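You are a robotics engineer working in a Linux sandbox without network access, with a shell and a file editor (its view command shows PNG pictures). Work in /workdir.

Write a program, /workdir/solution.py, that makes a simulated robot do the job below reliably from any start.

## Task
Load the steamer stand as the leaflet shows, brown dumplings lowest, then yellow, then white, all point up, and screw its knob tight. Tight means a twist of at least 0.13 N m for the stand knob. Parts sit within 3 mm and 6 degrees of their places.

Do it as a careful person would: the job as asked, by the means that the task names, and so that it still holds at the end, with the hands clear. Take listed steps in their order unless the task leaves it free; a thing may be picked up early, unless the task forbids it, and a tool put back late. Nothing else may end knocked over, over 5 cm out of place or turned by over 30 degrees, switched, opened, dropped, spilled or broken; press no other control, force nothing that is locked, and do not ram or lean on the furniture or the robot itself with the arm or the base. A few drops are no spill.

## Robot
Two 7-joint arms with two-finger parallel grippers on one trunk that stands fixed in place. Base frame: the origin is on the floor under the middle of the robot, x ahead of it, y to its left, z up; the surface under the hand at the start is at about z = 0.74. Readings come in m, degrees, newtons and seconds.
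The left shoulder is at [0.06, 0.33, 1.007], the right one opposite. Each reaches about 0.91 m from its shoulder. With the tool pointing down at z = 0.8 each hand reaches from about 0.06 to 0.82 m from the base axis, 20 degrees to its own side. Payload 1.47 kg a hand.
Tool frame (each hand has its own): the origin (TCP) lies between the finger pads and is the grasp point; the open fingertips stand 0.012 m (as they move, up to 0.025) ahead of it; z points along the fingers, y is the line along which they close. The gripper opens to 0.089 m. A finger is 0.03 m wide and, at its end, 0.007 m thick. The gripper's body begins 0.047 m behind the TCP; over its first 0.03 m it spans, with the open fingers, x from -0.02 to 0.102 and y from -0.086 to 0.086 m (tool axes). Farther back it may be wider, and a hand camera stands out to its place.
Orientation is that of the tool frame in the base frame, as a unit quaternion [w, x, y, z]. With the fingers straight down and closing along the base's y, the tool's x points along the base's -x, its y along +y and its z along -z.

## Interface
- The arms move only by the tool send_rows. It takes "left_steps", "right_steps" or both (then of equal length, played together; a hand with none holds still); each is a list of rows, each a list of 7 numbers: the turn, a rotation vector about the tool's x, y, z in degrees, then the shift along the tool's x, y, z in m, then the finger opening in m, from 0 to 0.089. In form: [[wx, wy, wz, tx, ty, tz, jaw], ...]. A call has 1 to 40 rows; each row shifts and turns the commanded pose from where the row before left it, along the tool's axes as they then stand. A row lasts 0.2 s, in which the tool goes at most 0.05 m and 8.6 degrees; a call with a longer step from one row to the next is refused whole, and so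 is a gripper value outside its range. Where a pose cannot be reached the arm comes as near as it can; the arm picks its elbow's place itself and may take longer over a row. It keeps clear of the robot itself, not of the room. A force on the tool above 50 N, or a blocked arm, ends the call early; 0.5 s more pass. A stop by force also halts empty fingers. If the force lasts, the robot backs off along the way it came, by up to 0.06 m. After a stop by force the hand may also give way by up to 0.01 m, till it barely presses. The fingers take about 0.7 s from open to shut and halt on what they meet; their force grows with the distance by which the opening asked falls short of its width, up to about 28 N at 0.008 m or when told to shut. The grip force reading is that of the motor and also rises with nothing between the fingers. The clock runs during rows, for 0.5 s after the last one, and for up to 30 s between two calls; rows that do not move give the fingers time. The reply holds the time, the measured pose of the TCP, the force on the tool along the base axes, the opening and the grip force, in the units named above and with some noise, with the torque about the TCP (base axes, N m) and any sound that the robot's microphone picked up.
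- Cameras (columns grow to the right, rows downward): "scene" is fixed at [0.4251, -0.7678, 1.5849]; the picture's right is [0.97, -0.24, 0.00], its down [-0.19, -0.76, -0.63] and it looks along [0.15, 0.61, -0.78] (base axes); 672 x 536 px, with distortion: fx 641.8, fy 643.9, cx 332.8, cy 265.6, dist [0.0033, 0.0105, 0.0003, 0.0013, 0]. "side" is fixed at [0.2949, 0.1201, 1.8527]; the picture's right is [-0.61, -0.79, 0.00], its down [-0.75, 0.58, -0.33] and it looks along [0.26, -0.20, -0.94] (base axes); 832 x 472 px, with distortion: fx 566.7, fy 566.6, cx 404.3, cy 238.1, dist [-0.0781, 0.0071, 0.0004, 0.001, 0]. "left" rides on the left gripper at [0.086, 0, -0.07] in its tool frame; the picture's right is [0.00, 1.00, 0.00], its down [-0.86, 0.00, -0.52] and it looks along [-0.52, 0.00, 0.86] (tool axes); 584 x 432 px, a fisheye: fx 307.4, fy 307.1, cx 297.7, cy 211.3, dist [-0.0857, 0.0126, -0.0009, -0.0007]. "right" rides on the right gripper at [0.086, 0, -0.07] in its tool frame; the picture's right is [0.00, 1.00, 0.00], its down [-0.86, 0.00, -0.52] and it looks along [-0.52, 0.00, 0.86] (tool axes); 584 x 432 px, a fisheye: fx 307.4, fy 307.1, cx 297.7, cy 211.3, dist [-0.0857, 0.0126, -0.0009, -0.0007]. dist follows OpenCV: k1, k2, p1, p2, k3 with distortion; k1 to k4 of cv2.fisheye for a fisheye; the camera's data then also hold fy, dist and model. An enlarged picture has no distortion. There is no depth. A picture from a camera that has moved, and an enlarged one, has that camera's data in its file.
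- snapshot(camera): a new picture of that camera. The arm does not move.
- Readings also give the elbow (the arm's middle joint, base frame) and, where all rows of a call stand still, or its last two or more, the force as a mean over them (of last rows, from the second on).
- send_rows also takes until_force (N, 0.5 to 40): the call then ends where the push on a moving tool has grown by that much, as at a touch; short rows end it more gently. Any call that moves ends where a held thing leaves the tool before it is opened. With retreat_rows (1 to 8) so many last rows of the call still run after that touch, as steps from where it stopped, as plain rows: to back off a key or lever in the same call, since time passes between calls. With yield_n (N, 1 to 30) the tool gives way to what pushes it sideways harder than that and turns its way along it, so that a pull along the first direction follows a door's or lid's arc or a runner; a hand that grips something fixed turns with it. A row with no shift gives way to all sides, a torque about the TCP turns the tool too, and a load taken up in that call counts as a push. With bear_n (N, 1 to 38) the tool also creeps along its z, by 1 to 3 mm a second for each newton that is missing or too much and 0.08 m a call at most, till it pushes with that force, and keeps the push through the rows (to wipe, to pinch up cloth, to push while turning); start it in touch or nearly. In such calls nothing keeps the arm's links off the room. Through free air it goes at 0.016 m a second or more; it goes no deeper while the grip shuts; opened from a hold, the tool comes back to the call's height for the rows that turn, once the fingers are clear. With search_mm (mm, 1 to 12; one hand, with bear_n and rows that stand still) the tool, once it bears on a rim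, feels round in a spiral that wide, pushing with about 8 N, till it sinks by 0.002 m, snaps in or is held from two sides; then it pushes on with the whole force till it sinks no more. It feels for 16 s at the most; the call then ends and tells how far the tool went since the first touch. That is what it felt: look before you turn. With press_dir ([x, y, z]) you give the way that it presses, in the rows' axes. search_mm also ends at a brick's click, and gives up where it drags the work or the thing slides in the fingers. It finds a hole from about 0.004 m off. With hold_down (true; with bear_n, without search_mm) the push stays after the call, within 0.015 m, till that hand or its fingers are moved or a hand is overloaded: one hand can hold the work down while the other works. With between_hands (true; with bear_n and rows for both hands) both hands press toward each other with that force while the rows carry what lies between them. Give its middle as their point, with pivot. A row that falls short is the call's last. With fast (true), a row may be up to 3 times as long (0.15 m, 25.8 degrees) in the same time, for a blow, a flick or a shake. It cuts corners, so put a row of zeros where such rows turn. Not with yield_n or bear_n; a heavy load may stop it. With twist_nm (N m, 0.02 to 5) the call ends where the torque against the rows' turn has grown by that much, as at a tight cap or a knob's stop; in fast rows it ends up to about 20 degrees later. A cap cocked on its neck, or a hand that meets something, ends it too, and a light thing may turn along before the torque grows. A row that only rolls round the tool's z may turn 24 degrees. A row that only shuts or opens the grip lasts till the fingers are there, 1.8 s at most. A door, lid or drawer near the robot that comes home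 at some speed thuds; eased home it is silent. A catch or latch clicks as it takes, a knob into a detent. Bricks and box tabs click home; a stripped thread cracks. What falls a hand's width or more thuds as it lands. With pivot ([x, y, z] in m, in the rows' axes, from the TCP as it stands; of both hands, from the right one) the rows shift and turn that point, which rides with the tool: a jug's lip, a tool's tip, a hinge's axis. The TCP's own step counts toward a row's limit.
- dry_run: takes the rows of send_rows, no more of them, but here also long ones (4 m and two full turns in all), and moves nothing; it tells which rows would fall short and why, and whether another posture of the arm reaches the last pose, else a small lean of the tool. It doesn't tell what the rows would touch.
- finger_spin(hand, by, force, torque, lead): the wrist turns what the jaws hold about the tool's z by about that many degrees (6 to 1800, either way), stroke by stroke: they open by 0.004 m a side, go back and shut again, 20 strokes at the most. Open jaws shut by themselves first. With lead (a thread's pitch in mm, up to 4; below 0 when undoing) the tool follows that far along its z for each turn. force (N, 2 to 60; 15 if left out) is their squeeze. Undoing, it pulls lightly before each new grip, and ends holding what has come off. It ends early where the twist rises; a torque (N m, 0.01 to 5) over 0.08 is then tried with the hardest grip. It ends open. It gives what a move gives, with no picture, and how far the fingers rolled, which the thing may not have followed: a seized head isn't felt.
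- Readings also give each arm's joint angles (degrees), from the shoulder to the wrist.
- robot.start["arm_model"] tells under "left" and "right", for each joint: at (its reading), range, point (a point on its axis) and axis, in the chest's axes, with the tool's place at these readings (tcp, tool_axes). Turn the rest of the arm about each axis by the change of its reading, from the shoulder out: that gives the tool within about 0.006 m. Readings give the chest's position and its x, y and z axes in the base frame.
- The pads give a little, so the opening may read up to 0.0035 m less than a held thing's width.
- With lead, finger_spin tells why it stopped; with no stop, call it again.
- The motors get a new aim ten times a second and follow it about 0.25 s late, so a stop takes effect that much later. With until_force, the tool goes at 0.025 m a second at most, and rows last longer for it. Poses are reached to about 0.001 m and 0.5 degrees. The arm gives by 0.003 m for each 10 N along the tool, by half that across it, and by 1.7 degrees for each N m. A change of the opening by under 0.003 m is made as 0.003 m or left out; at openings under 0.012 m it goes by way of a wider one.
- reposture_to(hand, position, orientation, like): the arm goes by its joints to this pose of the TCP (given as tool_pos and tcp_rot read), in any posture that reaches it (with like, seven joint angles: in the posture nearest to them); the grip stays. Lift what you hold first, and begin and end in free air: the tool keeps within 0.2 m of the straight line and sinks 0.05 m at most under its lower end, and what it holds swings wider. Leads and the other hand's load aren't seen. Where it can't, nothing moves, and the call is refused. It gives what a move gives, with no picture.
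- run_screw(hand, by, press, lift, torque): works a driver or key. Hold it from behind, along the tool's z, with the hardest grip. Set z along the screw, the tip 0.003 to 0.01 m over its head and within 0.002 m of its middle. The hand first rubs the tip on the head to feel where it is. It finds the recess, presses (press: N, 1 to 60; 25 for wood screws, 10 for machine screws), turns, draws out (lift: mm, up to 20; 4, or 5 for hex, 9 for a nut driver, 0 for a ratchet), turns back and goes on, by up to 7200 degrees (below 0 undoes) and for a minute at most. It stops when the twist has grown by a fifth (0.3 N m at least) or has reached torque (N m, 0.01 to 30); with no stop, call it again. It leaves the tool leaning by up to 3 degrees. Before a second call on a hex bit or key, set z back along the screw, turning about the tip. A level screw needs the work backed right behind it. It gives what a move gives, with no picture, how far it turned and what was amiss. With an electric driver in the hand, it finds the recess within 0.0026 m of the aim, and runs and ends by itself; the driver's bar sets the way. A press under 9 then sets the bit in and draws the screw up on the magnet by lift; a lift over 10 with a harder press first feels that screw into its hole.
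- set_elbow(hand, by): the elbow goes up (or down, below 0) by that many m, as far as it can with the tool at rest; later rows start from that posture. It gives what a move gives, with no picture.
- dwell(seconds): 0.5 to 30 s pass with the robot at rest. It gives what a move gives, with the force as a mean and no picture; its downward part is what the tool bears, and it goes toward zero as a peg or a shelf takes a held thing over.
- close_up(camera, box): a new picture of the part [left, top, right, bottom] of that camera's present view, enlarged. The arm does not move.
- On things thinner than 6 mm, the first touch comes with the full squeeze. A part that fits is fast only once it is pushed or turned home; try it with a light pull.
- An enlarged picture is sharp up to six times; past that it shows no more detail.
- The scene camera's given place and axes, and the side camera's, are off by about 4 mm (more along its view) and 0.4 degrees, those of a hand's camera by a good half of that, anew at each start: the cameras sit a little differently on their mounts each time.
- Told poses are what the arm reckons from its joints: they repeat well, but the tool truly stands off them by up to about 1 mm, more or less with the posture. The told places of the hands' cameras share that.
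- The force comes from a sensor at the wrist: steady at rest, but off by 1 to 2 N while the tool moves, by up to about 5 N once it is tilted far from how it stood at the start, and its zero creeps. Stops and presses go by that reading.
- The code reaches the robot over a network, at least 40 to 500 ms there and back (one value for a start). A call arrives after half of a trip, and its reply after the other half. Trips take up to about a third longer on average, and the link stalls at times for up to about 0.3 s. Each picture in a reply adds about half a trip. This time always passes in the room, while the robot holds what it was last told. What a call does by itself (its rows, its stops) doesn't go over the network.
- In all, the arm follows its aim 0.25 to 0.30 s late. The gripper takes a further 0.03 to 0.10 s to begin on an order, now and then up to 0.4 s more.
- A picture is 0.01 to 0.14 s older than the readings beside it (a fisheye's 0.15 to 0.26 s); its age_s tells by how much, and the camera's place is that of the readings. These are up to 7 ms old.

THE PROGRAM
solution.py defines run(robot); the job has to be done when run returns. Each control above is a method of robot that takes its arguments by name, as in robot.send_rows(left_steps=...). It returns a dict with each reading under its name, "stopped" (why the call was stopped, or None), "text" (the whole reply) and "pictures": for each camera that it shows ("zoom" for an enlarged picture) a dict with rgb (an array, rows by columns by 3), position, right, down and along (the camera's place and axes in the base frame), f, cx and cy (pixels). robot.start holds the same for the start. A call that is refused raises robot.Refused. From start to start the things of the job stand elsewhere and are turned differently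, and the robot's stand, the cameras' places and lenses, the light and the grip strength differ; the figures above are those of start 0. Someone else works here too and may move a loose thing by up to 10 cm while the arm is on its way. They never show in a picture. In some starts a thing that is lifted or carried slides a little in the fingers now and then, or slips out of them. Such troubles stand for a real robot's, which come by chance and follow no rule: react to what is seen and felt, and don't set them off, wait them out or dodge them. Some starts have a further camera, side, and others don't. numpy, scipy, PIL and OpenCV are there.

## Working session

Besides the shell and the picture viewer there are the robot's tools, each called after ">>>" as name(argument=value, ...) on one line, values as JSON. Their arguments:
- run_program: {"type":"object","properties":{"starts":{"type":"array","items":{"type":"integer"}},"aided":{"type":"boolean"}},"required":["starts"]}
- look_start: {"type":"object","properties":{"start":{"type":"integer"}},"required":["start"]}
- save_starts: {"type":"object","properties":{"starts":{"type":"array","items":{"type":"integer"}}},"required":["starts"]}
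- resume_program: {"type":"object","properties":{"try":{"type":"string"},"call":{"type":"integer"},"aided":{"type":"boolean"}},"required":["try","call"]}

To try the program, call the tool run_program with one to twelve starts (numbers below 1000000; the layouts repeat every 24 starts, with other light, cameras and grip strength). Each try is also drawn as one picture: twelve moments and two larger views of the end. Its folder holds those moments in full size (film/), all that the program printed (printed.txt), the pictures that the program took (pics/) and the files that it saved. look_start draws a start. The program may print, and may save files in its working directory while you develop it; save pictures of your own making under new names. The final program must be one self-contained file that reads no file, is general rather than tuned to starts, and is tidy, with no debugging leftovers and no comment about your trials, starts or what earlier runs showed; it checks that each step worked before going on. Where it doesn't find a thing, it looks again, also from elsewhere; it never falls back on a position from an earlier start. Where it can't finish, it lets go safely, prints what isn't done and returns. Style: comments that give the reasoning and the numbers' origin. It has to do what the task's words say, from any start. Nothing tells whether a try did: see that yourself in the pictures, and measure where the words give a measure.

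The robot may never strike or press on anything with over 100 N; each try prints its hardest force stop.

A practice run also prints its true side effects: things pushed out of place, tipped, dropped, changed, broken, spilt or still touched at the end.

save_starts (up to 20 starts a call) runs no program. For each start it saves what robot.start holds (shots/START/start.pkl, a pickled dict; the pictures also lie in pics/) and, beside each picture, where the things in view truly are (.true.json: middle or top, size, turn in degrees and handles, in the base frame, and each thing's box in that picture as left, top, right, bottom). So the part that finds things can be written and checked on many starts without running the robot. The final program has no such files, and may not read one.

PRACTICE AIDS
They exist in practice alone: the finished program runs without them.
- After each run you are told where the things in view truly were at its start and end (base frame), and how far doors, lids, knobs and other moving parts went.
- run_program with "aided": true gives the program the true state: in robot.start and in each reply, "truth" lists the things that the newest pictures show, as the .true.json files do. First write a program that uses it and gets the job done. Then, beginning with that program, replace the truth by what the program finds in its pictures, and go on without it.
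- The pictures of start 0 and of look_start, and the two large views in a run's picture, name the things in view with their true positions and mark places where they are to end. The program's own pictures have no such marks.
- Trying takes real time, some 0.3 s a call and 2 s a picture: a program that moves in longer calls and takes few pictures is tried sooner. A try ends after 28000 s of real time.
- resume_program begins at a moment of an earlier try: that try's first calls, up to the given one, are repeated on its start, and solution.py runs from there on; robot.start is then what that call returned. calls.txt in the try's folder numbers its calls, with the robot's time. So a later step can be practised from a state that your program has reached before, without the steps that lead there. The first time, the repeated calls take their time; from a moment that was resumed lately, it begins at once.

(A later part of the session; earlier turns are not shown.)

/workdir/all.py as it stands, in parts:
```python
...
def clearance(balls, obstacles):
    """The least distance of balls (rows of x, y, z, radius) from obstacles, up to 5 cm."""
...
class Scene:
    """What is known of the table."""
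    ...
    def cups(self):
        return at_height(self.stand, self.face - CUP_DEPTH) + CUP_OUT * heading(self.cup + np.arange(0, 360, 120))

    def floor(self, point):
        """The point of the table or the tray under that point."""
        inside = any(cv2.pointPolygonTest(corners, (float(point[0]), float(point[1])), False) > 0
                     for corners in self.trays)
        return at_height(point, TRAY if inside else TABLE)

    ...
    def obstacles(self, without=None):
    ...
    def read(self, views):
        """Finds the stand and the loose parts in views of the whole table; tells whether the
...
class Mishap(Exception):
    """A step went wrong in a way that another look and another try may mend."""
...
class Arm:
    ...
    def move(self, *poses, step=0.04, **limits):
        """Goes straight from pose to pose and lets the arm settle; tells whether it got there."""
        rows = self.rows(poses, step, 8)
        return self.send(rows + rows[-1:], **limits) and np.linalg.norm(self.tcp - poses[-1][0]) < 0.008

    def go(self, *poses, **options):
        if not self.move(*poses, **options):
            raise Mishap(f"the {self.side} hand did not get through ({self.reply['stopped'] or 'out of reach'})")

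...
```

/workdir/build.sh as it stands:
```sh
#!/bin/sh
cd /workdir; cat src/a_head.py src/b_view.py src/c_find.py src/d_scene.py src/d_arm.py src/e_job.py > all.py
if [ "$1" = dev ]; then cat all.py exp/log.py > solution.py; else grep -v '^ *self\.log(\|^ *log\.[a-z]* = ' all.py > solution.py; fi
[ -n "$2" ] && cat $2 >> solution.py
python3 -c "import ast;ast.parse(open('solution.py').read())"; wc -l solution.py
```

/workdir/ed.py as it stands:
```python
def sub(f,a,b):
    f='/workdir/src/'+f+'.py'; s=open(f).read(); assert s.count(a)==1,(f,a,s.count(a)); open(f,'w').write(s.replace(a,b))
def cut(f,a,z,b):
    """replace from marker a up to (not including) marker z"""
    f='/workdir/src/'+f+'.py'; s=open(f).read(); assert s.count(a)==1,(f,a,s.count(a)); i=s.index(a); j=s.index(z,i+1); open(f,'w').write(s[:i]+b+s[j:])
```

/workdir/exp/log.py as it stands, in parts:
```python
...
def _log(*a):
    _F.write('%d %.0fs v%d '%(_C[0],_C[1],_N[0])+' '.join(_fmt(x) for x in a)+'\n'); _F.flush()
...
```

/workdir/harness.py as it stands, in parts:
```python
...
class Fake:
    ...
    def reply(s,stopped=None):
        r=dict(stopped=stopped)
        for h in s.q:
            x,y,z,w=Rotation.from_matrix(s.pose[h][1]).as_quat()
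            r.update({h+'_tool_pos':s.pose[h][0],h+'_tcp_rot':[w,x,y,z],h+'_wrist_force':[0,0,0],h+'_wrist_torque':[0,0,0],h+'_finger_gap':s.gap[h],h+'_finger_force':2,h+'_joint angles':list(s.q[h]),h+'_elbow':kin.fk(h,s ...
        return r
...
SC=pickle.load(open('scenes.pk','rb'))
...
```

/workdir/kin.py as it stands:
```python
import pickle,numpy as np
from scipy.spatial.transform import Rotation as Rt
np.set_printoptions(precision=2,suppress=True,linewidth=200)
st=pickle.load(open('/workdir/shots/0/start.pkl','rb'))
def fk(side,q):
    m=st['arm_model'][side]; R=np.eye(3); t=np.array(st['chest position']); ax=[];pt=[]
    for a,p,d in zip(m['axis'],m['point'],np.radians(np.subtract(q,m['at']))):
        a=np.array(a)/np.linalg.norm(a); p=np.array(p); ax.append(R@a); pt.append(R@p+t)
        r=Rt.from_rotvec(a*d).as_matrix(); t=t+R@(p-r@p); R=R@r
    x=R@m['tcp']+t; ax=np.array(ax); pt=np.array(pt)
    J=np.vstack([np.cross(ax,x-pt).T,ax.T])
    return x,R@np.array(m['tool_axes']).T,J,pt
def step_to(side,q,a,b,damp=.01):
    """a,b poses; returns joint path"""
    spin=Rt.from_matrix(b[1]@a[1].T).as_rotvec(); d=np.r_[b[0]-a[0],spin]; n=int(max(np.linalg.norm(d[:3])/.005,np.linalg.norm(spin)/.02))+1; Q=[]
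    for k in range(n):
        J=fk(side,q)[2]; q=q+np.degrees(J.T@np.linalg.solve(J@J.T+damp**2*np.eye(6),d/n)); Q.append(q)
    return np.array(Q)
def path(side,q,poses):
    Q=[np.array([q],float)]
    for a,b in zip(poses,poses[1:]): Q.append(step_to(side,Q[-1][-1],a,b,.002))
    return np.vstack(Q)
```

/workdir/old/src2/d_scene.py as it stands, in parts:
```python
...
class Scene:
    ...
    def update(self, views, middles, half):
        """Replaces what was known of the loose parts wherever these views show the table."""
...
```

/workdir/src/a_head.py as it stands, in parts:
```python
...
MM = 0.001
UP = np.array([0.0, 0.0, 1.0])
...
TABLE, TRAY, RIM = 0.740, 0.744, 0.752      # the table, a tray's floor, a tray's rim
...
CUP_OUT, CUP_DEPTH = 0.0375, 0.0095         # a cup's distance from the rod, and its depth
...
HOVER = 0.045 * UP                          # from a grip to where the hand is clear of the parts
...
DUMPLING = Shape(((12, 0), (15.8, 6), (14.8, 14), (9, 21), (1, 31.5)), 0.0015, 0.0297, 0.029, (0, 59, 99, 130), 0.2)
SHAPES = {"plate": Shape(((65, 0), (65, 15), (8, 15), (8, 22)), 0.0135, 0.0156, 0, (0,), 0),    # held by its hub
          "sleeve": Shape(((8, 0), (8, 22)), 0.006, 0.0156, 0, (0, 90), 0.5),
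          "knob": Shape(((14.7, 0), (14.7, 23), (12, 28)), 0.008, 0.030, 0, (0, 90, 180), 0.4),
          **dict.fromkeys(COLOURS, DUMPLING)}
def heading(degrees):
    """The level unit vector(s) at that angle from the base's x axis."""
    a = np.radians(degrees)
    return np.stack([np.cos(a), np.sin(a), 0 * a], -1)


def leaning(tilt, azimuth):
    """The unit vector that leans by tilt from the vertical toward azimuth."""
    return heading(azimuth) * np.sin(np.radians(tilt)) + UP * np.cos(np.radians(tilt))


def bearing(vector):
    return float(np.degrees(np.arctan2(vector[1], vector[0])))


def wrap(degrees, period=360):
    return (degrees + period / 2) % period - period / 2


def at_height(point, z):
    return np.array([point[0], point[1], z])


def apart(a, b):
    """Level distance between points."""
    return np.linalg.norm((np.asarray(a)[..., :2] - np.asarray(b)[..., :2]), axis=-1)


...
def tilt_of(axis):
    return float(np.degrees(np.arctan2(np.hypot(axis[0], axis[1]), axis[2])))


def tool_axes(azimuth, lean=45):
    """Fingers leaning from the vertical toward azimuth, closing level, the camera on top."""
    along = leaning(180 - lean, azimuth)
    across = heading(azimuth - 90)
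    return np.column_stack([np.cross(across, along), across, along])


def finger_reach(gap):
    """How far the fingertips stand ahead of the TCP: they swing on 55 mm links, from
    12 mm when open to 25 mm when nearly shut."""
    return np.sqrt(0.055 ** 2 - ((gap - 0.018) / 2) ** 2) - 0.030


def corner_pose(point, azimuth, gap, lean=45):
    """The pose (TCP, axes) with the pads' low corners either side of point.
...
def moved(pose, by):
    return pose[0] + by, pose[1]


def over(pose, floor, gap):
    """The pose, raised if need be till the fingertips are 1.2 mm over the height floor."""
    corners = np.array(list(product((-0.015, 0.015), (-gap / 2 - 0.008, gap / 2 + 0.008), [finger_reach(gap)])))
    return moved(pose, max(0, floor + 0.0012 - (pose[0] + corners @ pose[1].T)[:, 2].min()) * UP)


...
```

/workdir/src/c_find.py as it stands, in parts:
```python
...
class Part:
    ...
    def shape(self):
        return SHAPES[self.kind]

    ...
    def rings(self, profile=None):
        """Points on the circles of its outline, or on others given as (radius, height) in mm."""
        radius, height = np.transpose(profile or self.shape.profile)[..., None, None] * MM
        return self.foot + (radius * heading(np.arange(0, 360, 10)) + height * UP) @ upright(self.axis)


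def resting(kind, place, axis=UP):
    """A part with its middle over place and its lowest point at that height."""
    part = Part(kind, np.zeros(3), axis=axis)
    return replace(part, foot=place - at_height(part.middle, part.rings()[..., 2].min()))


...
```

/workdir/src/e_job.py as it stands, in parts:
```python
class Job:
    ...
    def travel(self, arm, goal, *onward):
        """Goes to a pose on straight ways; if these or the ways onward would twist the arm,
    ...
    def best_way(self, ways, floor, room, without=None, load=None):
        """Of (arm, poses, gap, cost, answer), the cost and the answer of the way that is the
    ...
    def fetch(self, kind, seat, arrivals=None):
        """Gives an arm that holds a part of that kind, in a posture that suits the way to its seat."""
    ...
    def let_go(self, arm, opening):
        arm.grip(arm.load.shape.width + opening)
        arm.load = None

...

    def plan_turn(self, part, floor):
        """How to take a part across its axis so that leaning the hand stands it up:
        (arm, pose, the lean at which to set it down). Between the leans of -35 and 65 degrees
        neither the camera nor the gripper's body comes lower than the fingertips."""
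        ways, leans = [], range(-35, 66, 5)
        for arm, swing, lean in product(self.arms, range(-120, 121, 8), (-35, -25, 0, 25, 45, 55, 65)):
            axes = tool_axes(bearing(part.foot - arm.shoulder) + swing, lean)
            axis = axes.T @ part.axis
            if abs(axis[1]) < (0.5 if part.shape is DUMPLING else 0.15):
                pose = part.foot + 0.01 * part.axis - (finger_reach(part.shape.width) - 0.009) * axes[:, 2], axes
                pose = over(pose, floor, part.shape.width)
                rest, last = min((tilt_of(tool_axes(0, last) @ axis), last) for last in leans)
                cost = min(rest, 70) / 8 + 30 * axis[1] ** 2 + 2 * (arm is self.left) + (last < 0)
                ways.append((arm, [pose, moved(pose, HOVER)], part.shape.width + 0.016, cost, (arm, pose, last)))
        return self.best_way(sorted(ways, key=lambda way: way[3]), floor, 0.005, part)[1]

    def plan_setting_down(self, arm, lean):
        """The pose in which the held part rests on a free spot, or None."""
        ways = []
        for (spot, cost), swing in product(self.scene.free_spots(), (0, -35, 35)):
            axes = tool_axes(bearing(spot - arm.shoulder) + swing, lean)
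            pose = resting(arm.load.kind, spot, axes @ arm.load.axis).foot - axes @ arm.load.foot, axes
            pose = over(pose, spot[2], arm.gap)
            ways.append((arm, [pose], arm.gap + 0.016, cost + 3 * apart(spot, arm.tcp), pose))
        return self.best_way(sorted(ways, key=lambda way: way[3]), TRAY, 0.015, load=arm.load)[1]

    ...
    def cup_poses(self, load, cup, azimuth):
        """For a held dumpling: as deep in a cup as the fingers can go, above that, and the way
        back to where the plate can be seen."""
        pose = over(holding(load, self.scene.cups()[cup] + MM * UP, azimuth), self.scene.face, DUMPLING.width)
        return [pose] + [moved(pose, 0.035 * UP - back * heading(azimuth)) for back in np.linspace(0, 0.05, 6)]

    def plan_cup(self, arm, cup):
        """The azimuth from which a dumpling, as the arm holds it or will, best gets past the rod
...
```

View /workdir/runs/031_start24/film.png

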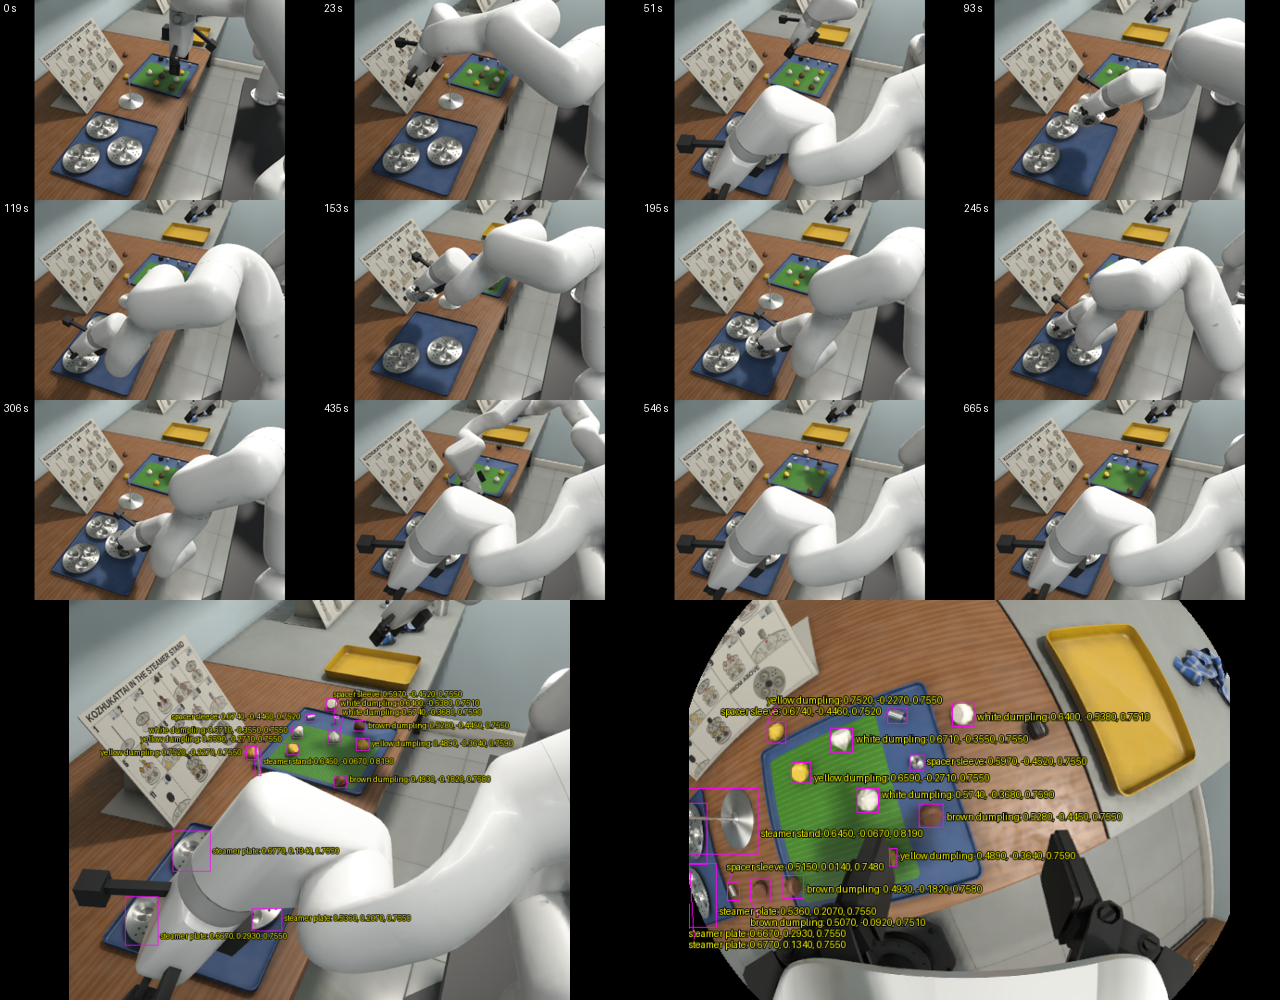

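```bash
cd /workdir && cat > exp/r1.py <<'E'

_run3=run
def run(robot):
    print(sorted(k for k in robot.start), list(robot.start.get('pictures',{})))
    st=robot.start
    pics=dict(st.get('pictures') or {})
    for h in('left','right'): pics[h]=robot.snapshot(camera=h)['pictures'][h]
    st['pictures']=pics
    _run3(robot)
E
./build.sh dev exp/r1.py; sed -n '1,3p' runs/031_start27/calls.txt
```

```text
1627 solution.py
1 1.3 s send_rows
2 5.0 s reposture_to
3 6.4 s send_rows
```

>>> resume_program(try="031_start27", call=358, aided=true)

```text
start 27: the program ran to its end; ended at 2911 s after 1330 calls; force stops 0; side effects: none; picture: runs/041_start27/film.png
truly, at the start (base frame, m): steamer stand middle [0.551, -0.021, 0.819], turned -94.0 degrees; steamer plate middle [0.474, 0.252, 0.755], turned -92.0 degrees; brown dumpling middle [0.45, -0.18, 0.759], turned 90.0 degrees; brown dumpling middle [0.535, -0.25, 0.759], turned 130.0 degrees; brown dumpling middle [0.714, -0.142, 0.755], turned 134.0 degrees; spacer sleeve middle [0.43, -0.403, 0.755], turned 90.0 degrees; steamer plate middle [0.633, 0.347, 0.755], turned 8.0 degrees; yellow dumpling middle [0.535, -0.18, 0.759], turned 99.0 degrees; yellow dumpling middle [0.657, -0.408, 0.759], turned 29.0 degrees; yellow dumpling middle [0.45, -0.32, 0.759], turned 179.0 degrees; spacer sleeve middle [0.496, -0.403, 0.755], turned 90.0 degrees; steamer plate middle [0.619, 0.177, 0.755], turned 180.0 degrees; white dumpling middle [0.616, -0.264, 0.759], turned -120.0 degrees; white dumpling middle [0.45, -0.25, 0.759], turned 148.0 degrees; white dumpling middle [0.535, -0.32, 0.759], turned -172.0 degrees; spacer sleeve middle [0.562, -0.403, 0.755], turned 90.0 degrees
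truly, at the end (base frame, m): steamer stand middle [0.549, -0.021, 0.819], turned -94.0 degrees; steamer plate middle [0.549, -0.022, 0.765], turned -118.0 degrees; brown dumpling middle [0.548, 0.016, 0.772], turned 18.0 degrees; brown dumpling middle [0.518, -0.042, 0.772], turned 168.0 degrees; brown dumpling middle [0.581, -0.041, 0.772], turned -121.0 degrees; spacer sleeve middle [0.49, -0.258, 0.755], turned -97.0 degrees; steamer plate middle [0.549, -0.022, 0.853], turned -1.0 degrees; yellow dumpling middle [0.549, 0.016, 0.816], turned 40.0 degrees; yellow dumpling middle [0.516, -0.041, 0.816], turned 64.0 degrees; yellow dumpling middle [0.581, -0.041, 0.816], turned -127.0 degrees; spacer sleeve middle [0.549, -0.021, 0.787], turned 131.0 degrees; steamer plate middle [0.549, -0.022, 0.809], turned 121.0 degrees; white dumpling middle [0.706, -0.354, 0.751], turned -42.0 degrees; white dumpling middle [0.582, -0.041, 0.86], turned -119.0 degrees; white dumpling middle [0.55, 0.016, 0.86], turned 179.0 degrees; spacer sleeve middle [0.549, -0.021, 0.831], turned 136.0 degrees
['arm_model', 'chest axes', 'chest position', 'left_elbow', 'left_finger_force', 'left_finger_gap', 'left_joint angles', 'left_tcp_rot', 'left_tool_pos', 'left_wrist_force', 'left_wrist_torque', 'pictures', 'right_elbow', 'right_finger_force', 'right_finger_gap', 'right_joint angles', 'right_tcp_rot', 'right_tool_pos', 'right_wrist_force', 'right_wrist_torque', 'stopped', 'text', 'time_s', 'truth'] []
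Looking again: a fallen sleeve had to be set right.
Looking again: a fallen sleeve had to be set right.
Looking again: a fallen brown dumpling had to be set right.
Looking again: a fallen brown dumpling had to be set right.
Looking again: a fallen brown dumpling had to be set right.
Looking again: a fallen yellow dumpling had to be set right.
Looking again: a fallen white dumpling is out of reach.
Looking again: a fallen white dumpling is out of reach.
Looking again: a fallen white dumpling is out of reach.
Looking again: a fallen white dumpling is out of reach.
Looking again: a fallen white dumpling had to be set right.
Looking again: a fallen white dumpling is out of reach.
Looking again: a fallen white dumpling is out of reach.
Looking again: a fallen white dumpling is out of reach.
Looking again: a fallen white dumpling is out of reach.
Looking again: a fallen white dumpling is out of reach.
Looking again: a fallen white dumpling is out of reach.
Looking again: a fallen white dumpling is out of reach.
Looking again: a fallen white dumpling is out of reach.
Not done: the white dumplings, the sleeve over the white dumplings, the knob.
```

```bash
cd /workdir; grep -n ' pose \| turn \|MISHAP\|STOPPED\|END' runs/041_start27/log.txt | cut -c1-200
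```

```text
2:44 725s v13 pose <sleeve [0.6450 -0.1573 0.7520] s0.39 tilt90.0> -108.0 3 | truth spacer sleeve [-0.4, -1.8, -0.0] tilt 90
3:44 725s v13 turn right 72.5 55.0 -35
11:55 747s v13 MISHAP a fallen sleeve had to be set right
13:100 825s v26 pose <sleeve [0.5733 -0.3416 0.7520] s0.47 tilt90.0> 60.0 3 | truth spacer sleeve [-0.2, -1.0, 0.0] tilt 90
14:100 825s v26 turn right 62.7 35.0 55
20:111 849s v26 MISHAP a fallen sleeve had to be set right
41:190 982s v44 pose <brown [0.5079 -0.5248 0.7610] s0.46 tilt130.0> 84.0 3 | truth brown dumpling [-0.8, -0.8, -0.1] tilt 130
42:190 982s v44 turn right 80.5 35.0 65
49:201 1010s v44 MISHAP a fallen brown dumpling had to be set right
68:272 1129s v62 pose <brown [0.4897 -0.3826 0.7650] s0.68 tilt130.0> -60.0 3 | truth brown dumpling [-0.2, -1.0, -0.1] tilt 130
69:272 1129s v62 turn right -55.0 35.0 65
71:276 1143s v62 STOPPED stopped in row 1 (right hand): the held thing left the tool; the commanded pose is now the  measured one
78:286 1163s v62 MISHAP a fallen brown dumpling had to be set right
83:334 1249s v76 pose <brown [0.5487 -0.2478 0.7650] s0.59 tilt130.0> 12.0 3 | truth brown dumpling [-0.5, -0.3, -0.1] tilt 130
84:334 1249s v76 turn right 9.6 35.0 65
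91:348 1284s v76 MISHAP a fallen brown dumpling had to be set right
178:505 1528s v110 pose <yellow [0.6341 -0.2544 0.7650] s0.67 tilt130.0> 0.0000 3 | truth yellow dumpling [0.2, -1.4, -0.1] tilt 130
179:505 1528s v110 turn right -8.5 25.0 65
186:516 1553s v110 MISHAP a fallen yellow dumpling had to be set right
287:713 1860s v151 pose <white [0.7097 -0.3441 0.7610] s0.69 tilt130.0> -108.0 3 | truth white dumpling [-0.0, -1.6, -0.1] tilt 130
288:713 1860s v151 MISHAP a fallen white dumpling is out of reach
293:762 1941s v165 pose <white [0.7093 -0.3437 0.7610] s0.68 tilt130.0> -108.0 3 | truth white dumpling [-0.4, -1.1, -0.1] tilt 130
294:762 1941s v165 MISHAP a fallen white dumpling is out of reach
299:811 2024s v179 pose <white [0.7094 -0.3437 0.7610] s0.68 tilt130.0> -108.0 3 | truth white dumpling [-0.3, -1.2, -0.1] tilt 130
300:811 2024s v179 MISHAP a fallen white dumpling is out of reach
305:860 2105s v193 pose <white [0.7095 -0.3439 0.7610] s0.67 tilt130.0> -108.0 3 | truth white dumpling [-0.3, -1.3, -0.1] tilt 130
306:860 2105s v193 MISHAP a fallen white dumpling is out of reach
311:909 2186s v207 pose <white [0.6748 -0.4882 0.7610] s0.65 tilt130.0> 48.0 3 | truth white dumpling [-1.1, -0.2, -0.1] tilt 130
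312:909 2186s v207 turn right 57.6 35.0 65
315:914 2200s v207 STOPPED stopped in row 2 (right hand): the held thing left the tool; the commanded pose is now the  measured one
320:920 2212s v207 MISHAP a fallen white dumpling had to be set right
342:991 2325s v225 pose <white [0.7095 -0.3437 0.7610] s0.68 tilt130.0> -108.0 2 | truth white dumpling [-0.3, -1.2, -0.1] tilt 130
343:991 2325s v225 MISHAP a fallen white dumpling is out of reach
348:1039 2405s v239 pose <white [0.7097 -0.3446 0.7610] s0.69 tilt130.0> -108.0 3 | truth white dumpling [-0.1, -2.1, -0.1] tilt 130
349:1039 2405s v239 MISHAP a fallen white dumpling is out of reach
354:1085 2484s v252 pose <white [0.7061 -0.3578 0.7504] s0.66 tilt59.0> 84.0 2 | truth white dumpling [1.5, 9.6, 7.5] tilt 130
355:1085 2484s v252 MISHAP a fallen white dumpling is out of reach
360:1133 2565s v266 pose <white [0.7099 -0.3444 0.7610] s0.68 tilt130.0> -108.0 3 | truth white dumpling [0.1, -1.9, -0.1] tilt 130
361:1133 2565s v266 MISHAP a fallen white dumpling is out of reach
366:1181 2644s v280 pose <white [0.7096 -0.3444 0.7610] s0.69 tilt130.0> -108.0 3 | truth white dumpling [-0.2, -1.8, -0.1] tilt 130
367:1181 2644s v280 MISHAP a fallen white dumpling is out of reach
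372:1229 2726s v294 pose <white [0.7097 -0.3443 0.7610] s0.70 tilt130.0> -108.0 3 | truth white dumpling [-0.0, -1.8, -0.1] tilt 130
373:1229 2726s v294 MISHAP a fallen white dumpling is out of reach
378:1277 2813s v308 pose <white [0.7099 -0.3446 0.7610] s0.70 tilt130.0> -108.0 3 | truth white dumpling [0.2, -2.0, -0.1] tilt 130
379:1277 2813s v308 MISHAP a fallen white dumpling is out of reach
384:1325 2900s v322 pose <white [0.7098 -0.3442 0.7610] s0.70 tilt130.0> -108.0 3 | truth white dumpling [0.0, -1.7, -0.1] tilt 130
385:1325 2900s v322 MISHAP a fallen white dumpling is out of reach
386:1328 2911s v322 END cpu 694
```

View /workdir/runs/041_start27/film.png

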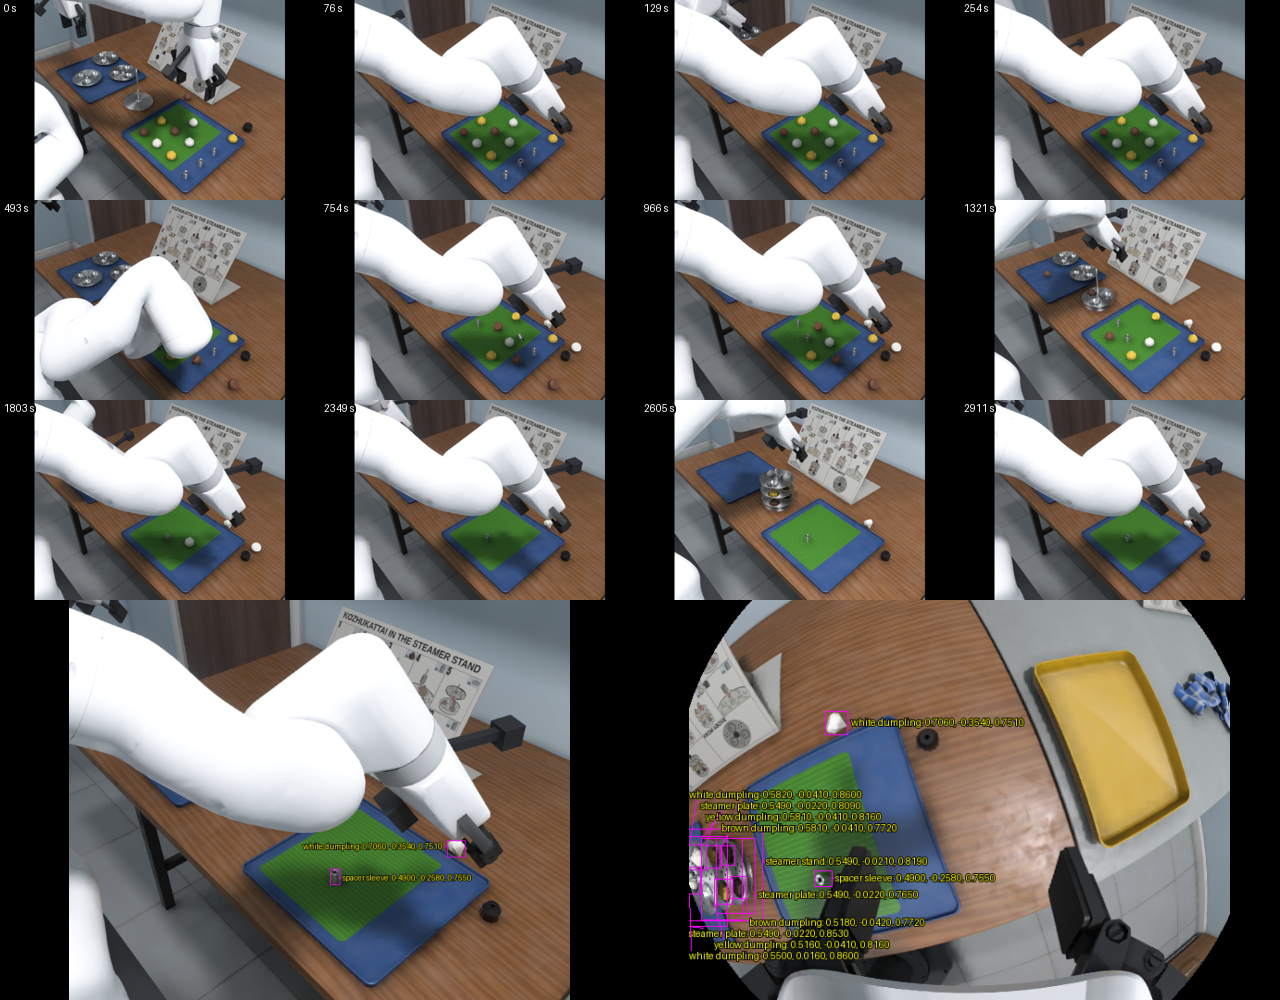

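```bash
cd /workdir && cat harness.py; ls runs/041_start27/ | sed -n 300,330p | tr '\n' ' '
```

```text
import sys,pickle,time
import kin
src=''.join(open(f'/workdir/src/{f}.py').read() for f in 'a_head b_view c_find d_scene d_arm e_job'.split()); exec(src)
class log: pass
_rel=_yaw=lambda *a:0
import os; SW=eval(os.environ.get('SW','1,0')); CALM=float(os.environ.get('CALM',.85)); J3=int(os.environ.get('J3',130))
np.set_printoptions(precision=2,suppress=True,linewidth=200)
class Fake:
    class Refused(Exception): pass
    def __init__(s,n):
        s.start=dict(pickle.load(open(f'shots/{n%16}/start.pkl','rb'))); s.q={h:np.array(s.start[h+'_joint angles']) for h in('left','right')}
        s.pose={h:kin.fk(h,s.q[h])[:2] for h in s.q}; s.gap={h:.089 for h in s.q}; s.start.update(s.reply()); s.rec=[]; s.rep=[]; s.strokes=0; s.calls=0; s.sw=[]; s.hops=[]
    def reply(s,stopped=None):
        r=dict(stopped=stopped)
        for h in s.q:
            x,y,z,w=Rotation.from_matrix(s.pose[h][1]).as_quat()
            r.update({h+'_tool_pos':s.pose[h][0],h+'_tcp_rot':[w,x,y,z],h+'_wrist_force':[0,0,0],h+'_wrist_torque':[0,0,0],h+'_finger_gap':s.gap[h],h+'_finger_force':2,h+'_joint angles':list(s.q[h]),h+'_elbow':kin.fk(h,s.q[h])[3][3]})
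        return r
    def ik(s,h,q,pose,n=3):
        for _ in range(n):
            x,R,J,pt=kin.fk(h,q); e=np.r_[pose[0]-x,Rotation.from_matrix(pose[1]@R.T).as_rotvec()]
            if np.linalg.norm(e)<2e-4: break
            d=J.T@np.linalg.solve(J@J.T+1e-5*np.eye(6),e); q=q+np.degrees(d*min(1,.25/np.linalg.norm(d)))
        return q,np.linalg.norm(e),J,pt
    def play(s,h,rows):
        q,p,out=s.q[h],s.pose[h],[]
        for r in rows:
            g=(p[0]+p[1]@r[3:6],p[1]@turn(r[:3]))
            for m in between(p,g,.012,3):
                q,e,J,pt=s.ik(h,q,m,6); out.append([*q,e,np.linalg.svd(J)[1][-1],pt[3][2]])
            p=g
        return q,p,np.array(out)
    def dry_run(s,**k):
        (key,rows),=k.items(); o=s.play(key[:-6],rows)[2]
        return {'would fall short':1} if o[:,7].max()>.003 or abs(o[:,:7]).max()>200 else {}
    def send_rows(s,until_force=None,twist_nm=None,**k):
        (key,rows),=k.items(); h=key[:-6]; q0=s.q[h]; s.q[h],s.pose[h],o=s.play(h,rows); s.calls+=1
        f=sys._getframe(1); names=[]
        while f: names.append(f.f_code.co_name); f=f.f_back
        tag='>'.join(n for n in names[:names.index('one')][::-1] if n not in('mv','<module>','run','attempt','send','move','go','one','try_routes','<genexpr>','fill_plate','worker','_bootstrap','mapstar','__init__','_launch','_Popen','start','Pool','_repopulate_pool','_repopulate_pool_static'))
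        s.rec.append((tag,h,abs(o[:,[0,2,4]]).max(),abs(o[:,6]).max(),o[:,8].min(),o[-1,8],np.linalg.norm(np.diff(np.vstack([q0,o[:,:7]]),axis=0),axis=1).sum(),o[:,9].min(),o[:,7].max(),q0,s.q[h]))
        a=s.job.left if h=='left' else s.job.right
        s.gap[h]=max(rows[-1][6],s.width)
        if twist_nm: s.strokes+=1
        return s.reply('twist' if s.strokes>=3 and twist_nm else None)
    def set_elbow(s,hand,by):
        q=s.q[hand]; z=lambda q:kin.fk(hand,q)[3][3][2]; goal=z(q)+by; q0=q
        for _ in range(200):
            n=np.linalg.svd(kin.fk(hand,q)[2])[2][-1]*2; c=max((q+n,q-n),key=lambda c:np.sign(by)*z(c)); c=s.ik(hand,c,s.pose[hand])[0]
            if (z(c)-z(q))*by<=0 or abs(c[::2]).max()>170: break
            q=c
            if (z(q)-goal)*by>0: break
        s.q[hand]=q; s.rep.append((np.linalg.norm(q-q0),0)); s.sw.append(log.sw); s.calls+=1; return s.reply()
    def reposture_to(s,hand,position,orientation,like):
        w,x,y,z=orientation; pose=(np.array(position),Rotation.from_quat([x,y,z,w]).as_matrix()); q0=s.q[hand]
        s.q[hand],e,_,_=s.ik(hand,np.array(like,float),pose,60); assert e<.003,(pose,like)
        if np.linalg.norm(pose[0]-s.pose[hand][0])<.01: s.rep.append((np.linalg.norm(s.q[hand]-q0),np.linalg.norm(kin.fk(hand,(q0+s.q[hand])/2)[0]-pose[0])))
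        else: s.rep.append((-1,0))
        f=sys._getframe(1); names=[]
        while f: names.append(f.f_code.co_name); f=f.f_back
        s.hops.append((names[1],names[2],bool(getattr(s.job,hand).load) and getattr(s.job,hand).load.kind,q0,s.q[hand],s.pose[hand],pose,hand))
        s.pose[hand]=pose; s.calls+=1; return s.reply()
SC=pickle.load(open('scenes.pk','rb'))
def find_near(view,part,within,across=None): return replace(part,score=1)
def find_rod(view,near,within): return near,1
Arm.look=lambda *a:None
def _cal(s,p): s.mount=0; return True
Arm.calibrate=_cal
Job.see_stack=lambda *a:None; Job.last_twist=lambda *a:True
Job.log=lambda s,*a:s.robot.bad.append(str(a[1])) if a[0]=='MISHAP' else None
_mv=Arm.move
def mv(s,*poses,**k):
    if s.load and k.get('until_force')==8 and s.tcp[2]-poses[0][0][2]>.009 and sys._getframe(1).f_code.co_name=='thread': poses=(moved(poses[0],.009*UP),)
    return _mv(s,*poses,**k)
Arm.move=mv
_pick=Job.pick
def pick(s,arm,part,pose): s.robot.width=part.shape.width; _pick(s,arm,part,pose)
Job.pick=pick
def one(name):
    n=int(name.split('start')[1]); R=Fake(n); R.width=0; R.bad=[]; job=R.job=Job(R); d=dict(SC[name]); d['seen']=[Part(**p) for p in d['seen']]
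    S=Scene.__new__(Scene); vars(S).update(d); S.loose=dict(S.loose)
    def fake_scene(views): return S
    fake_scene.read=S.read=lambda v:True
    globals()['Scene_']=fake_scene
    job.survey=(lambda sv:lambda:(setattr(job,'scene',S),sv()))(job.survey)
    t0=time.process_time()
    import io,contextlib
    with contextlib.redirect_stdout(io.StringIO()): job.run()
    return name,R.rec,R.rep,R.bad,time.process_time()-t0,R.calls,R.hops
if __name__=='__main__':
    from multiprocessing import Pool
    res=Pool(2).map(one,list(SC)[:int(sys.argv[1])],1); pickle.dump(res,open('harness.pk','wb'))
    for name,rec,rep,bad,t,calls,hops in res:
        X=np.array([r[2:9] for r in rec]); th=[r[6] for r in rec if r[0].endswith('thread')]; P=np.array([r for r in rep if r[0]>=0]+[(0,0)]); w=X[:,0].argmax()
        print(name[9:],'max j %.0f (%s) n>130: %d'%(X[w,0],rec[w][1][0]+rec[w][0][-32:],(X[:,0]>130).sum()),'smin %.3f'%X[:,2].min(),'thread dq %.0f'%max(th+[0]),'elbow %.2f'%X[:,5].min(),'hops',sum(h[0]=='travel' for h in hops),[h[2] for h in hops if h[2]],'calls',calls,'cpu %.0f'%t,bad[:3])
v292_look_round.pkl v293_look_round.pkl v294_look_round.pkl v295_survey.pkl v296_survey.pkl v297_survey.pkl v298_survey.pkl v299_survey.pkl v300_survey.pkl v301_survey.pkl v302_survey.pkl v303_survey.pkl v304_survey.pkl v305_fetch.pkl v306_look_round.pkl v307_look_round.pkl v308_look_round.pkl v309_survey.pkl v310_survey.pkl v311_survey.pkl v312_survey.pkl v313_survey.pkl v314_survey.pkl v315_survey.pkl v316_survey.pkl v317_survey.pkl v318_survey.pkl v319_fetch.pkl v320_look_round.pkl v321_look_round.pkl v322_look_round.pkl 
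```

```bash
cd /workdir && cat > t42.py <<'E'
import sys
sys.argv=[sys.argv[0]]+sys.argv[1:]
exec(open('harness.py').read().split("if __name__")[0])
def mk(name):
    n=int(name.split('start')[1]); R=Fake(n); R.width=0; R.bad=[]; job=R.job=Job(R); d=dict(SC[name]); d['seen']=[Part(**p) for p in d['seen']]
    S=Scene.__new__(Scene); vars(S).update(d); S.loose=dict(S.loose); job.scene=S; return job
def trial(a):
    name,kind,seed=a
    job=mk(name); S=job.scene; rng=np.random.default_rng(seed)
    old=[p for p in S.seen if p.kind==kind][0]; S.seen.remove(old)
    while True:
        P=np.array([rng.uniform(S.bounds[0][0]+.03,.78),rng.uniform(-.52,.2),0]); P=S.floor(P)
        part=resting(kind,P,leaning(rng.choice([t for t in SHAPES[kind].tilts if t]+[130]*4*(kind=='white')),rng.uniform(0,360)))
        pts=part.rings().reshape(-1,3)
        if clearance(np.c_[pts,np.zeros(len(pts))],S.obstacles())>-0.001: break
    S.seen.insert(0,part)
    w=job.plan_turn(part,P[2])
    rim=apart(S.rims,part.middle).min()
    return (w is not None, round(tilt_of(tool_axes(0,w[2])@w[1][1].T@part.axis)) if w else -1, P[:2], round(tilt_of(part.axis)), round(wrap(bearing(part.axis)-bearing(P-job.right.shoulder))), round(rim*1e3))
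if __name__=='__main__':
    from multiprocessing import Pool
    kind=sys.argv[1]; names=list(SC)
    res=Pool(2).map(trial,[(names[k%len(names)],kind,k) for k in range(int(sys.argv[2]))])
    print(kind,'planned',np.mean([r[0] for r in res]),'rest',np.histogram([r[1] for r in res if r[0]],[0,20,35,50,70,100,181])[0])
    for r in res:
        if not r[0]: print(r[2:])
E
time python3 t42.py white 100
```

```text
white planned 0.96 rest [20 26 23 12  7  8]
(array([ 0.65, -0.33]), 130, 6, 20)
(array([ 0.69, -0.29]), 130, 113, 48)
(array([ 0.48, -0.46]), 130, -57, 23)
(array([ 0.63, -0.11]), 99, -31, 87)
real	0m47.472s
user	1m16.330s
sys	0m8.226s
```

```bash
cd /workdir && python3 - <<'E'
from ed import *
cut('e_job','    def plan_turn(self','    def plan_setting_down','''    def plan_turn(self, part, floor):
        """How to take a part across its axis so that leaning the hand stands it up:
        (arm, pose, the lean at which to set it down). Between the leans of -35 and 65 degrees
        neither the camera nor the gripper's body comes lower than the fingertips. Beside a
        tray's rim, the fingers may stay over it, if the part's middle does so too."""
        ways, leans = [], range(-35, 66, 5)
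        point = part.foot + 0.01 * part.axis
        for arm, swing, lean in product(self.arms, range(-120, 121, 8), (-35, -25, 0, 25, 45, 55, 65)):
            axes = tool_axes(bearing(part.foot - arm.shoulder) + swing, lean)
            axis = axes.T @ part.axis
            if abs(axis[1]) < (0.7 if part.shape is DUMPLING else 0.15):
                rest, last = min((tilt_of(tool_axes(0, last) @ axis), last) for last in leans)
                cost = min(rest, 70) / 8 + 30 * axis[1] ** 2 + 2 * (arm is self.left) + (last < 0)
                for extra, lowest in enumerate([floor] + [RIM + MM] * int(floor < RIM < point[2] - MM)):
                    pose = point - (finger_reach(part.shape.width) - 0.009) * axes[:, 2], axes
                    pose = over(pose, lowest, part.shape.width)
                    ways.append((arm, [pose, moved(pose, HOVER)], part.shape.width + 0.016, cost + 3 * extra, (arm, pose, last)))
        return self.best_way(sorted(ways, key=lambda way: way[3]), floor, 0.005, part)[1]

''')
E
time python3 t42.py white 150; python3 t42.py sleeve 60;  python3 t42.py knob 60
```

```text
white planned 1.0 rest [40 45 35 14  4 12]
sleeve planned 0.7833333333333333 rest [31 10  0  4  2  0]
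(array([ 0.65, -0.33]), 90, 14, 20)
(array([ 0.5, -0.3]), 90, -49, 67)
(array([ 0.69, -0.  ]), 90, 141, 20)
(array([0.69, 0.07]), 90, 92, 93)
(array([ 0.55, -0.38]), 90, 37, 17)
(array([ 0.43, -0.16]), 90, 162, 29)
(array([ 0.61, -0.11]), 90, -55, 75)
(array([ 0.71, -0.2 ]), 90, -62, 71)
(array([ 0.65, -0.14]), 90, -103, 103)
(array([0.7 , 0.02]), 90, 139, 28)
(array([ 0.67, -0.05]), 90, -74, 22)
(array([ 0.76, -0.3 ]), 90, 89, 20)
(array([0.65, 0.07]), 90, 8, 20)
knob planned 1.0 rest [22  5  0  1  9 23]
real	1m10.621s
user	2m9.973s
sys	0m7.037s
```

```bash
cd /workdir && python3 - <<'E'
from ed import *
sub('e_job','if abs(axis[1]) < (0.7 if part.shape is DUMPLING else 0.15):','if abs(axis[1]) < 0.7:    # from up to 45 degrees, the closing pads turn it in line')
E
python3 t42.py sleeve 60; grep -n 'Looking\|MISHAP' -c runs/041_start27/log.txt; sed -n 1,12p runs/041_start27/log.txt | cut -c1-400
```

```text
sleeve planned 0.95 rest [34 12  4  4  3  0]
(array([ 0.69, -0.  ]), 90, 141, 20)
(array([ 0.61, -0.11]), 90, -55, 75)
(array([ 0.67, -0.05]), 90, -74, 22)
19
35 685s v10 survey [0.5505 -0.0218 0.7400] [[p [0.6204 0.1750] 1.0000] [p [0.6316 0.3448] 1.0000] [p [0.4731 0.2500] 1.0000] [s [0.5613 -0.4042] 0.7340] [s [0.6364 -0.1774] 0.3780] [s [0.5740 -0.3412] 0.2796] [k [0.6246 -0.4795] 0.4978] [b [0.4941 -0.3899] 0.6939] [b [0.5128 -0.5137] 0.5474] [b [0.5570 -0.2443] 0.4146] [y [0.6569 -0.4092] 0.7494] [y [0.4492 -0.3206] 0.6863] [y [0.6422 -0.2520] 0.5
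44 725s v13 pose <sleeve [0.6450 -0.1573 0.7520] s0.39 tilt90.0> -108.0 3 | truth spacer sleeve [-0.4, -1.8, -0.0] tilt 90
44 725s v13 turn right 72.5 55.0 -35
47 733s v13 lowered [-0.0001 0.0007 -0.0001] [-0.4000 0.4000 0.3000]
48 734s v13 closed 0.0160 28.5
49 736s v13 gripped [-0.0000 0.0006 0.0002] 0.0160 27.4
50 737s v13 SLID sleeve [-0.0, 1.0, 0.0] tilt 90 at [0.6377 -0.1794 0.8166] 0.0160 28.1
52 742s v13 SLID sleeve [1.0, 1.0, -2.0] tilt 180 at [0.5274 -0.1665 0.8196] 0.0160 27.7
53 745s v13 SLID sleeve [1.0, 1.0, -2.0] tilt 180 at [0.5273 -0.1664 0.7737] 0.0160 28.0
54 746s v13 SLID sleeve [1.0, 0.0, -7.0] tilt 180 at [0.5273 -0.1663 0.7738] 0.0299 0.0000
55 747s v13 MISHAP a fallen sleeve had to be set right
91 786s v23 survey [0.5507 -0.0218 0.7400] [[p [0.6315 0.3451] 1.0000] [p [0.4732 0.2502] 1.0000] [p [0.6206 0.1751] 1.0000] [s [0.5611 -0.4041] 0.7128] [s [0.5154 -0.1828] 0.5760] [s [0.5750 -0.3416] 0.2788] [k [0.6246 -0.4795] 0.4971] [b [0.4941 -0.3898] 0.6945] [b [0.5127 -0.5137] 0.5457] [b [0.5570 -0.2439] 0.4097] [y [0.6569 -0.4092] 0.7501] [y [0.4492 -0.3206] 0.6982] [y [0.6421 -0.2520] 0.5
```

```bash
cd /workdir; cat > exp/sab.py <<'E'

# experiment: spoil the first release into each cup of the first plate
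_ad=Job.add_dumpling; _done=set(); _rng=[None]
def _sab(self,colour):
    S=self.scene; n=len(S.filled)
    if n in _done: return _ad(self,colour)
    _done.add(n); rng=_rng[0]=_rng[0] or np.random.default_rng(int(S.stand[0]*1e4))
    cup = max({0, 1, 2} - S.filled, key=lambda k: apart(S.cups()[k], self.right.shoulder))
    arrivals = {arm: az for arm in self.arms if (az := self.plan_cup(arm, cup)) is not None}
    arm = self.fetch(colour, S.cups()[cup], arrivals)
    az = self.plan_cup(arm, cup) or arrivals[arm]
    pose, above, *_, before = self.cup_poses(arm.load, cup, az)
    self.travel(arm, before, above, pose)
    out=(S.cups()[cup]-at_height(S.stand,S.cups()[cup][2]))/CUP_OUT
    off=rng.uniform(.009,.016)*heading(bearing(out)+rng.choice([-100,100,80,-80]))
    lean=rng.choice([45,70,10])
    arm.go(before,above)
    p=corner_pose(S.cups()[cup]+off+.028*UP,az,.03,lean)
    arm.move(p,step=.01,until_force=3); self.let_go(arm,.012); arm.move(moved(p,.03*UP),step=.01)
    _log('SAB',off,lean,[(t['centre'],t['tilt']) for t in arm.reply['truth'] if colour in t['name']])
    S.loose[colour]+=1
    raise Mishap('sabotage')
Job.add_dumpling=_sab
def _stop(self): raise Stuck
Job.add_sleeve=_stop
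E
./build.sh dev exp/sab.py
```

```text
1646 solution.py
```

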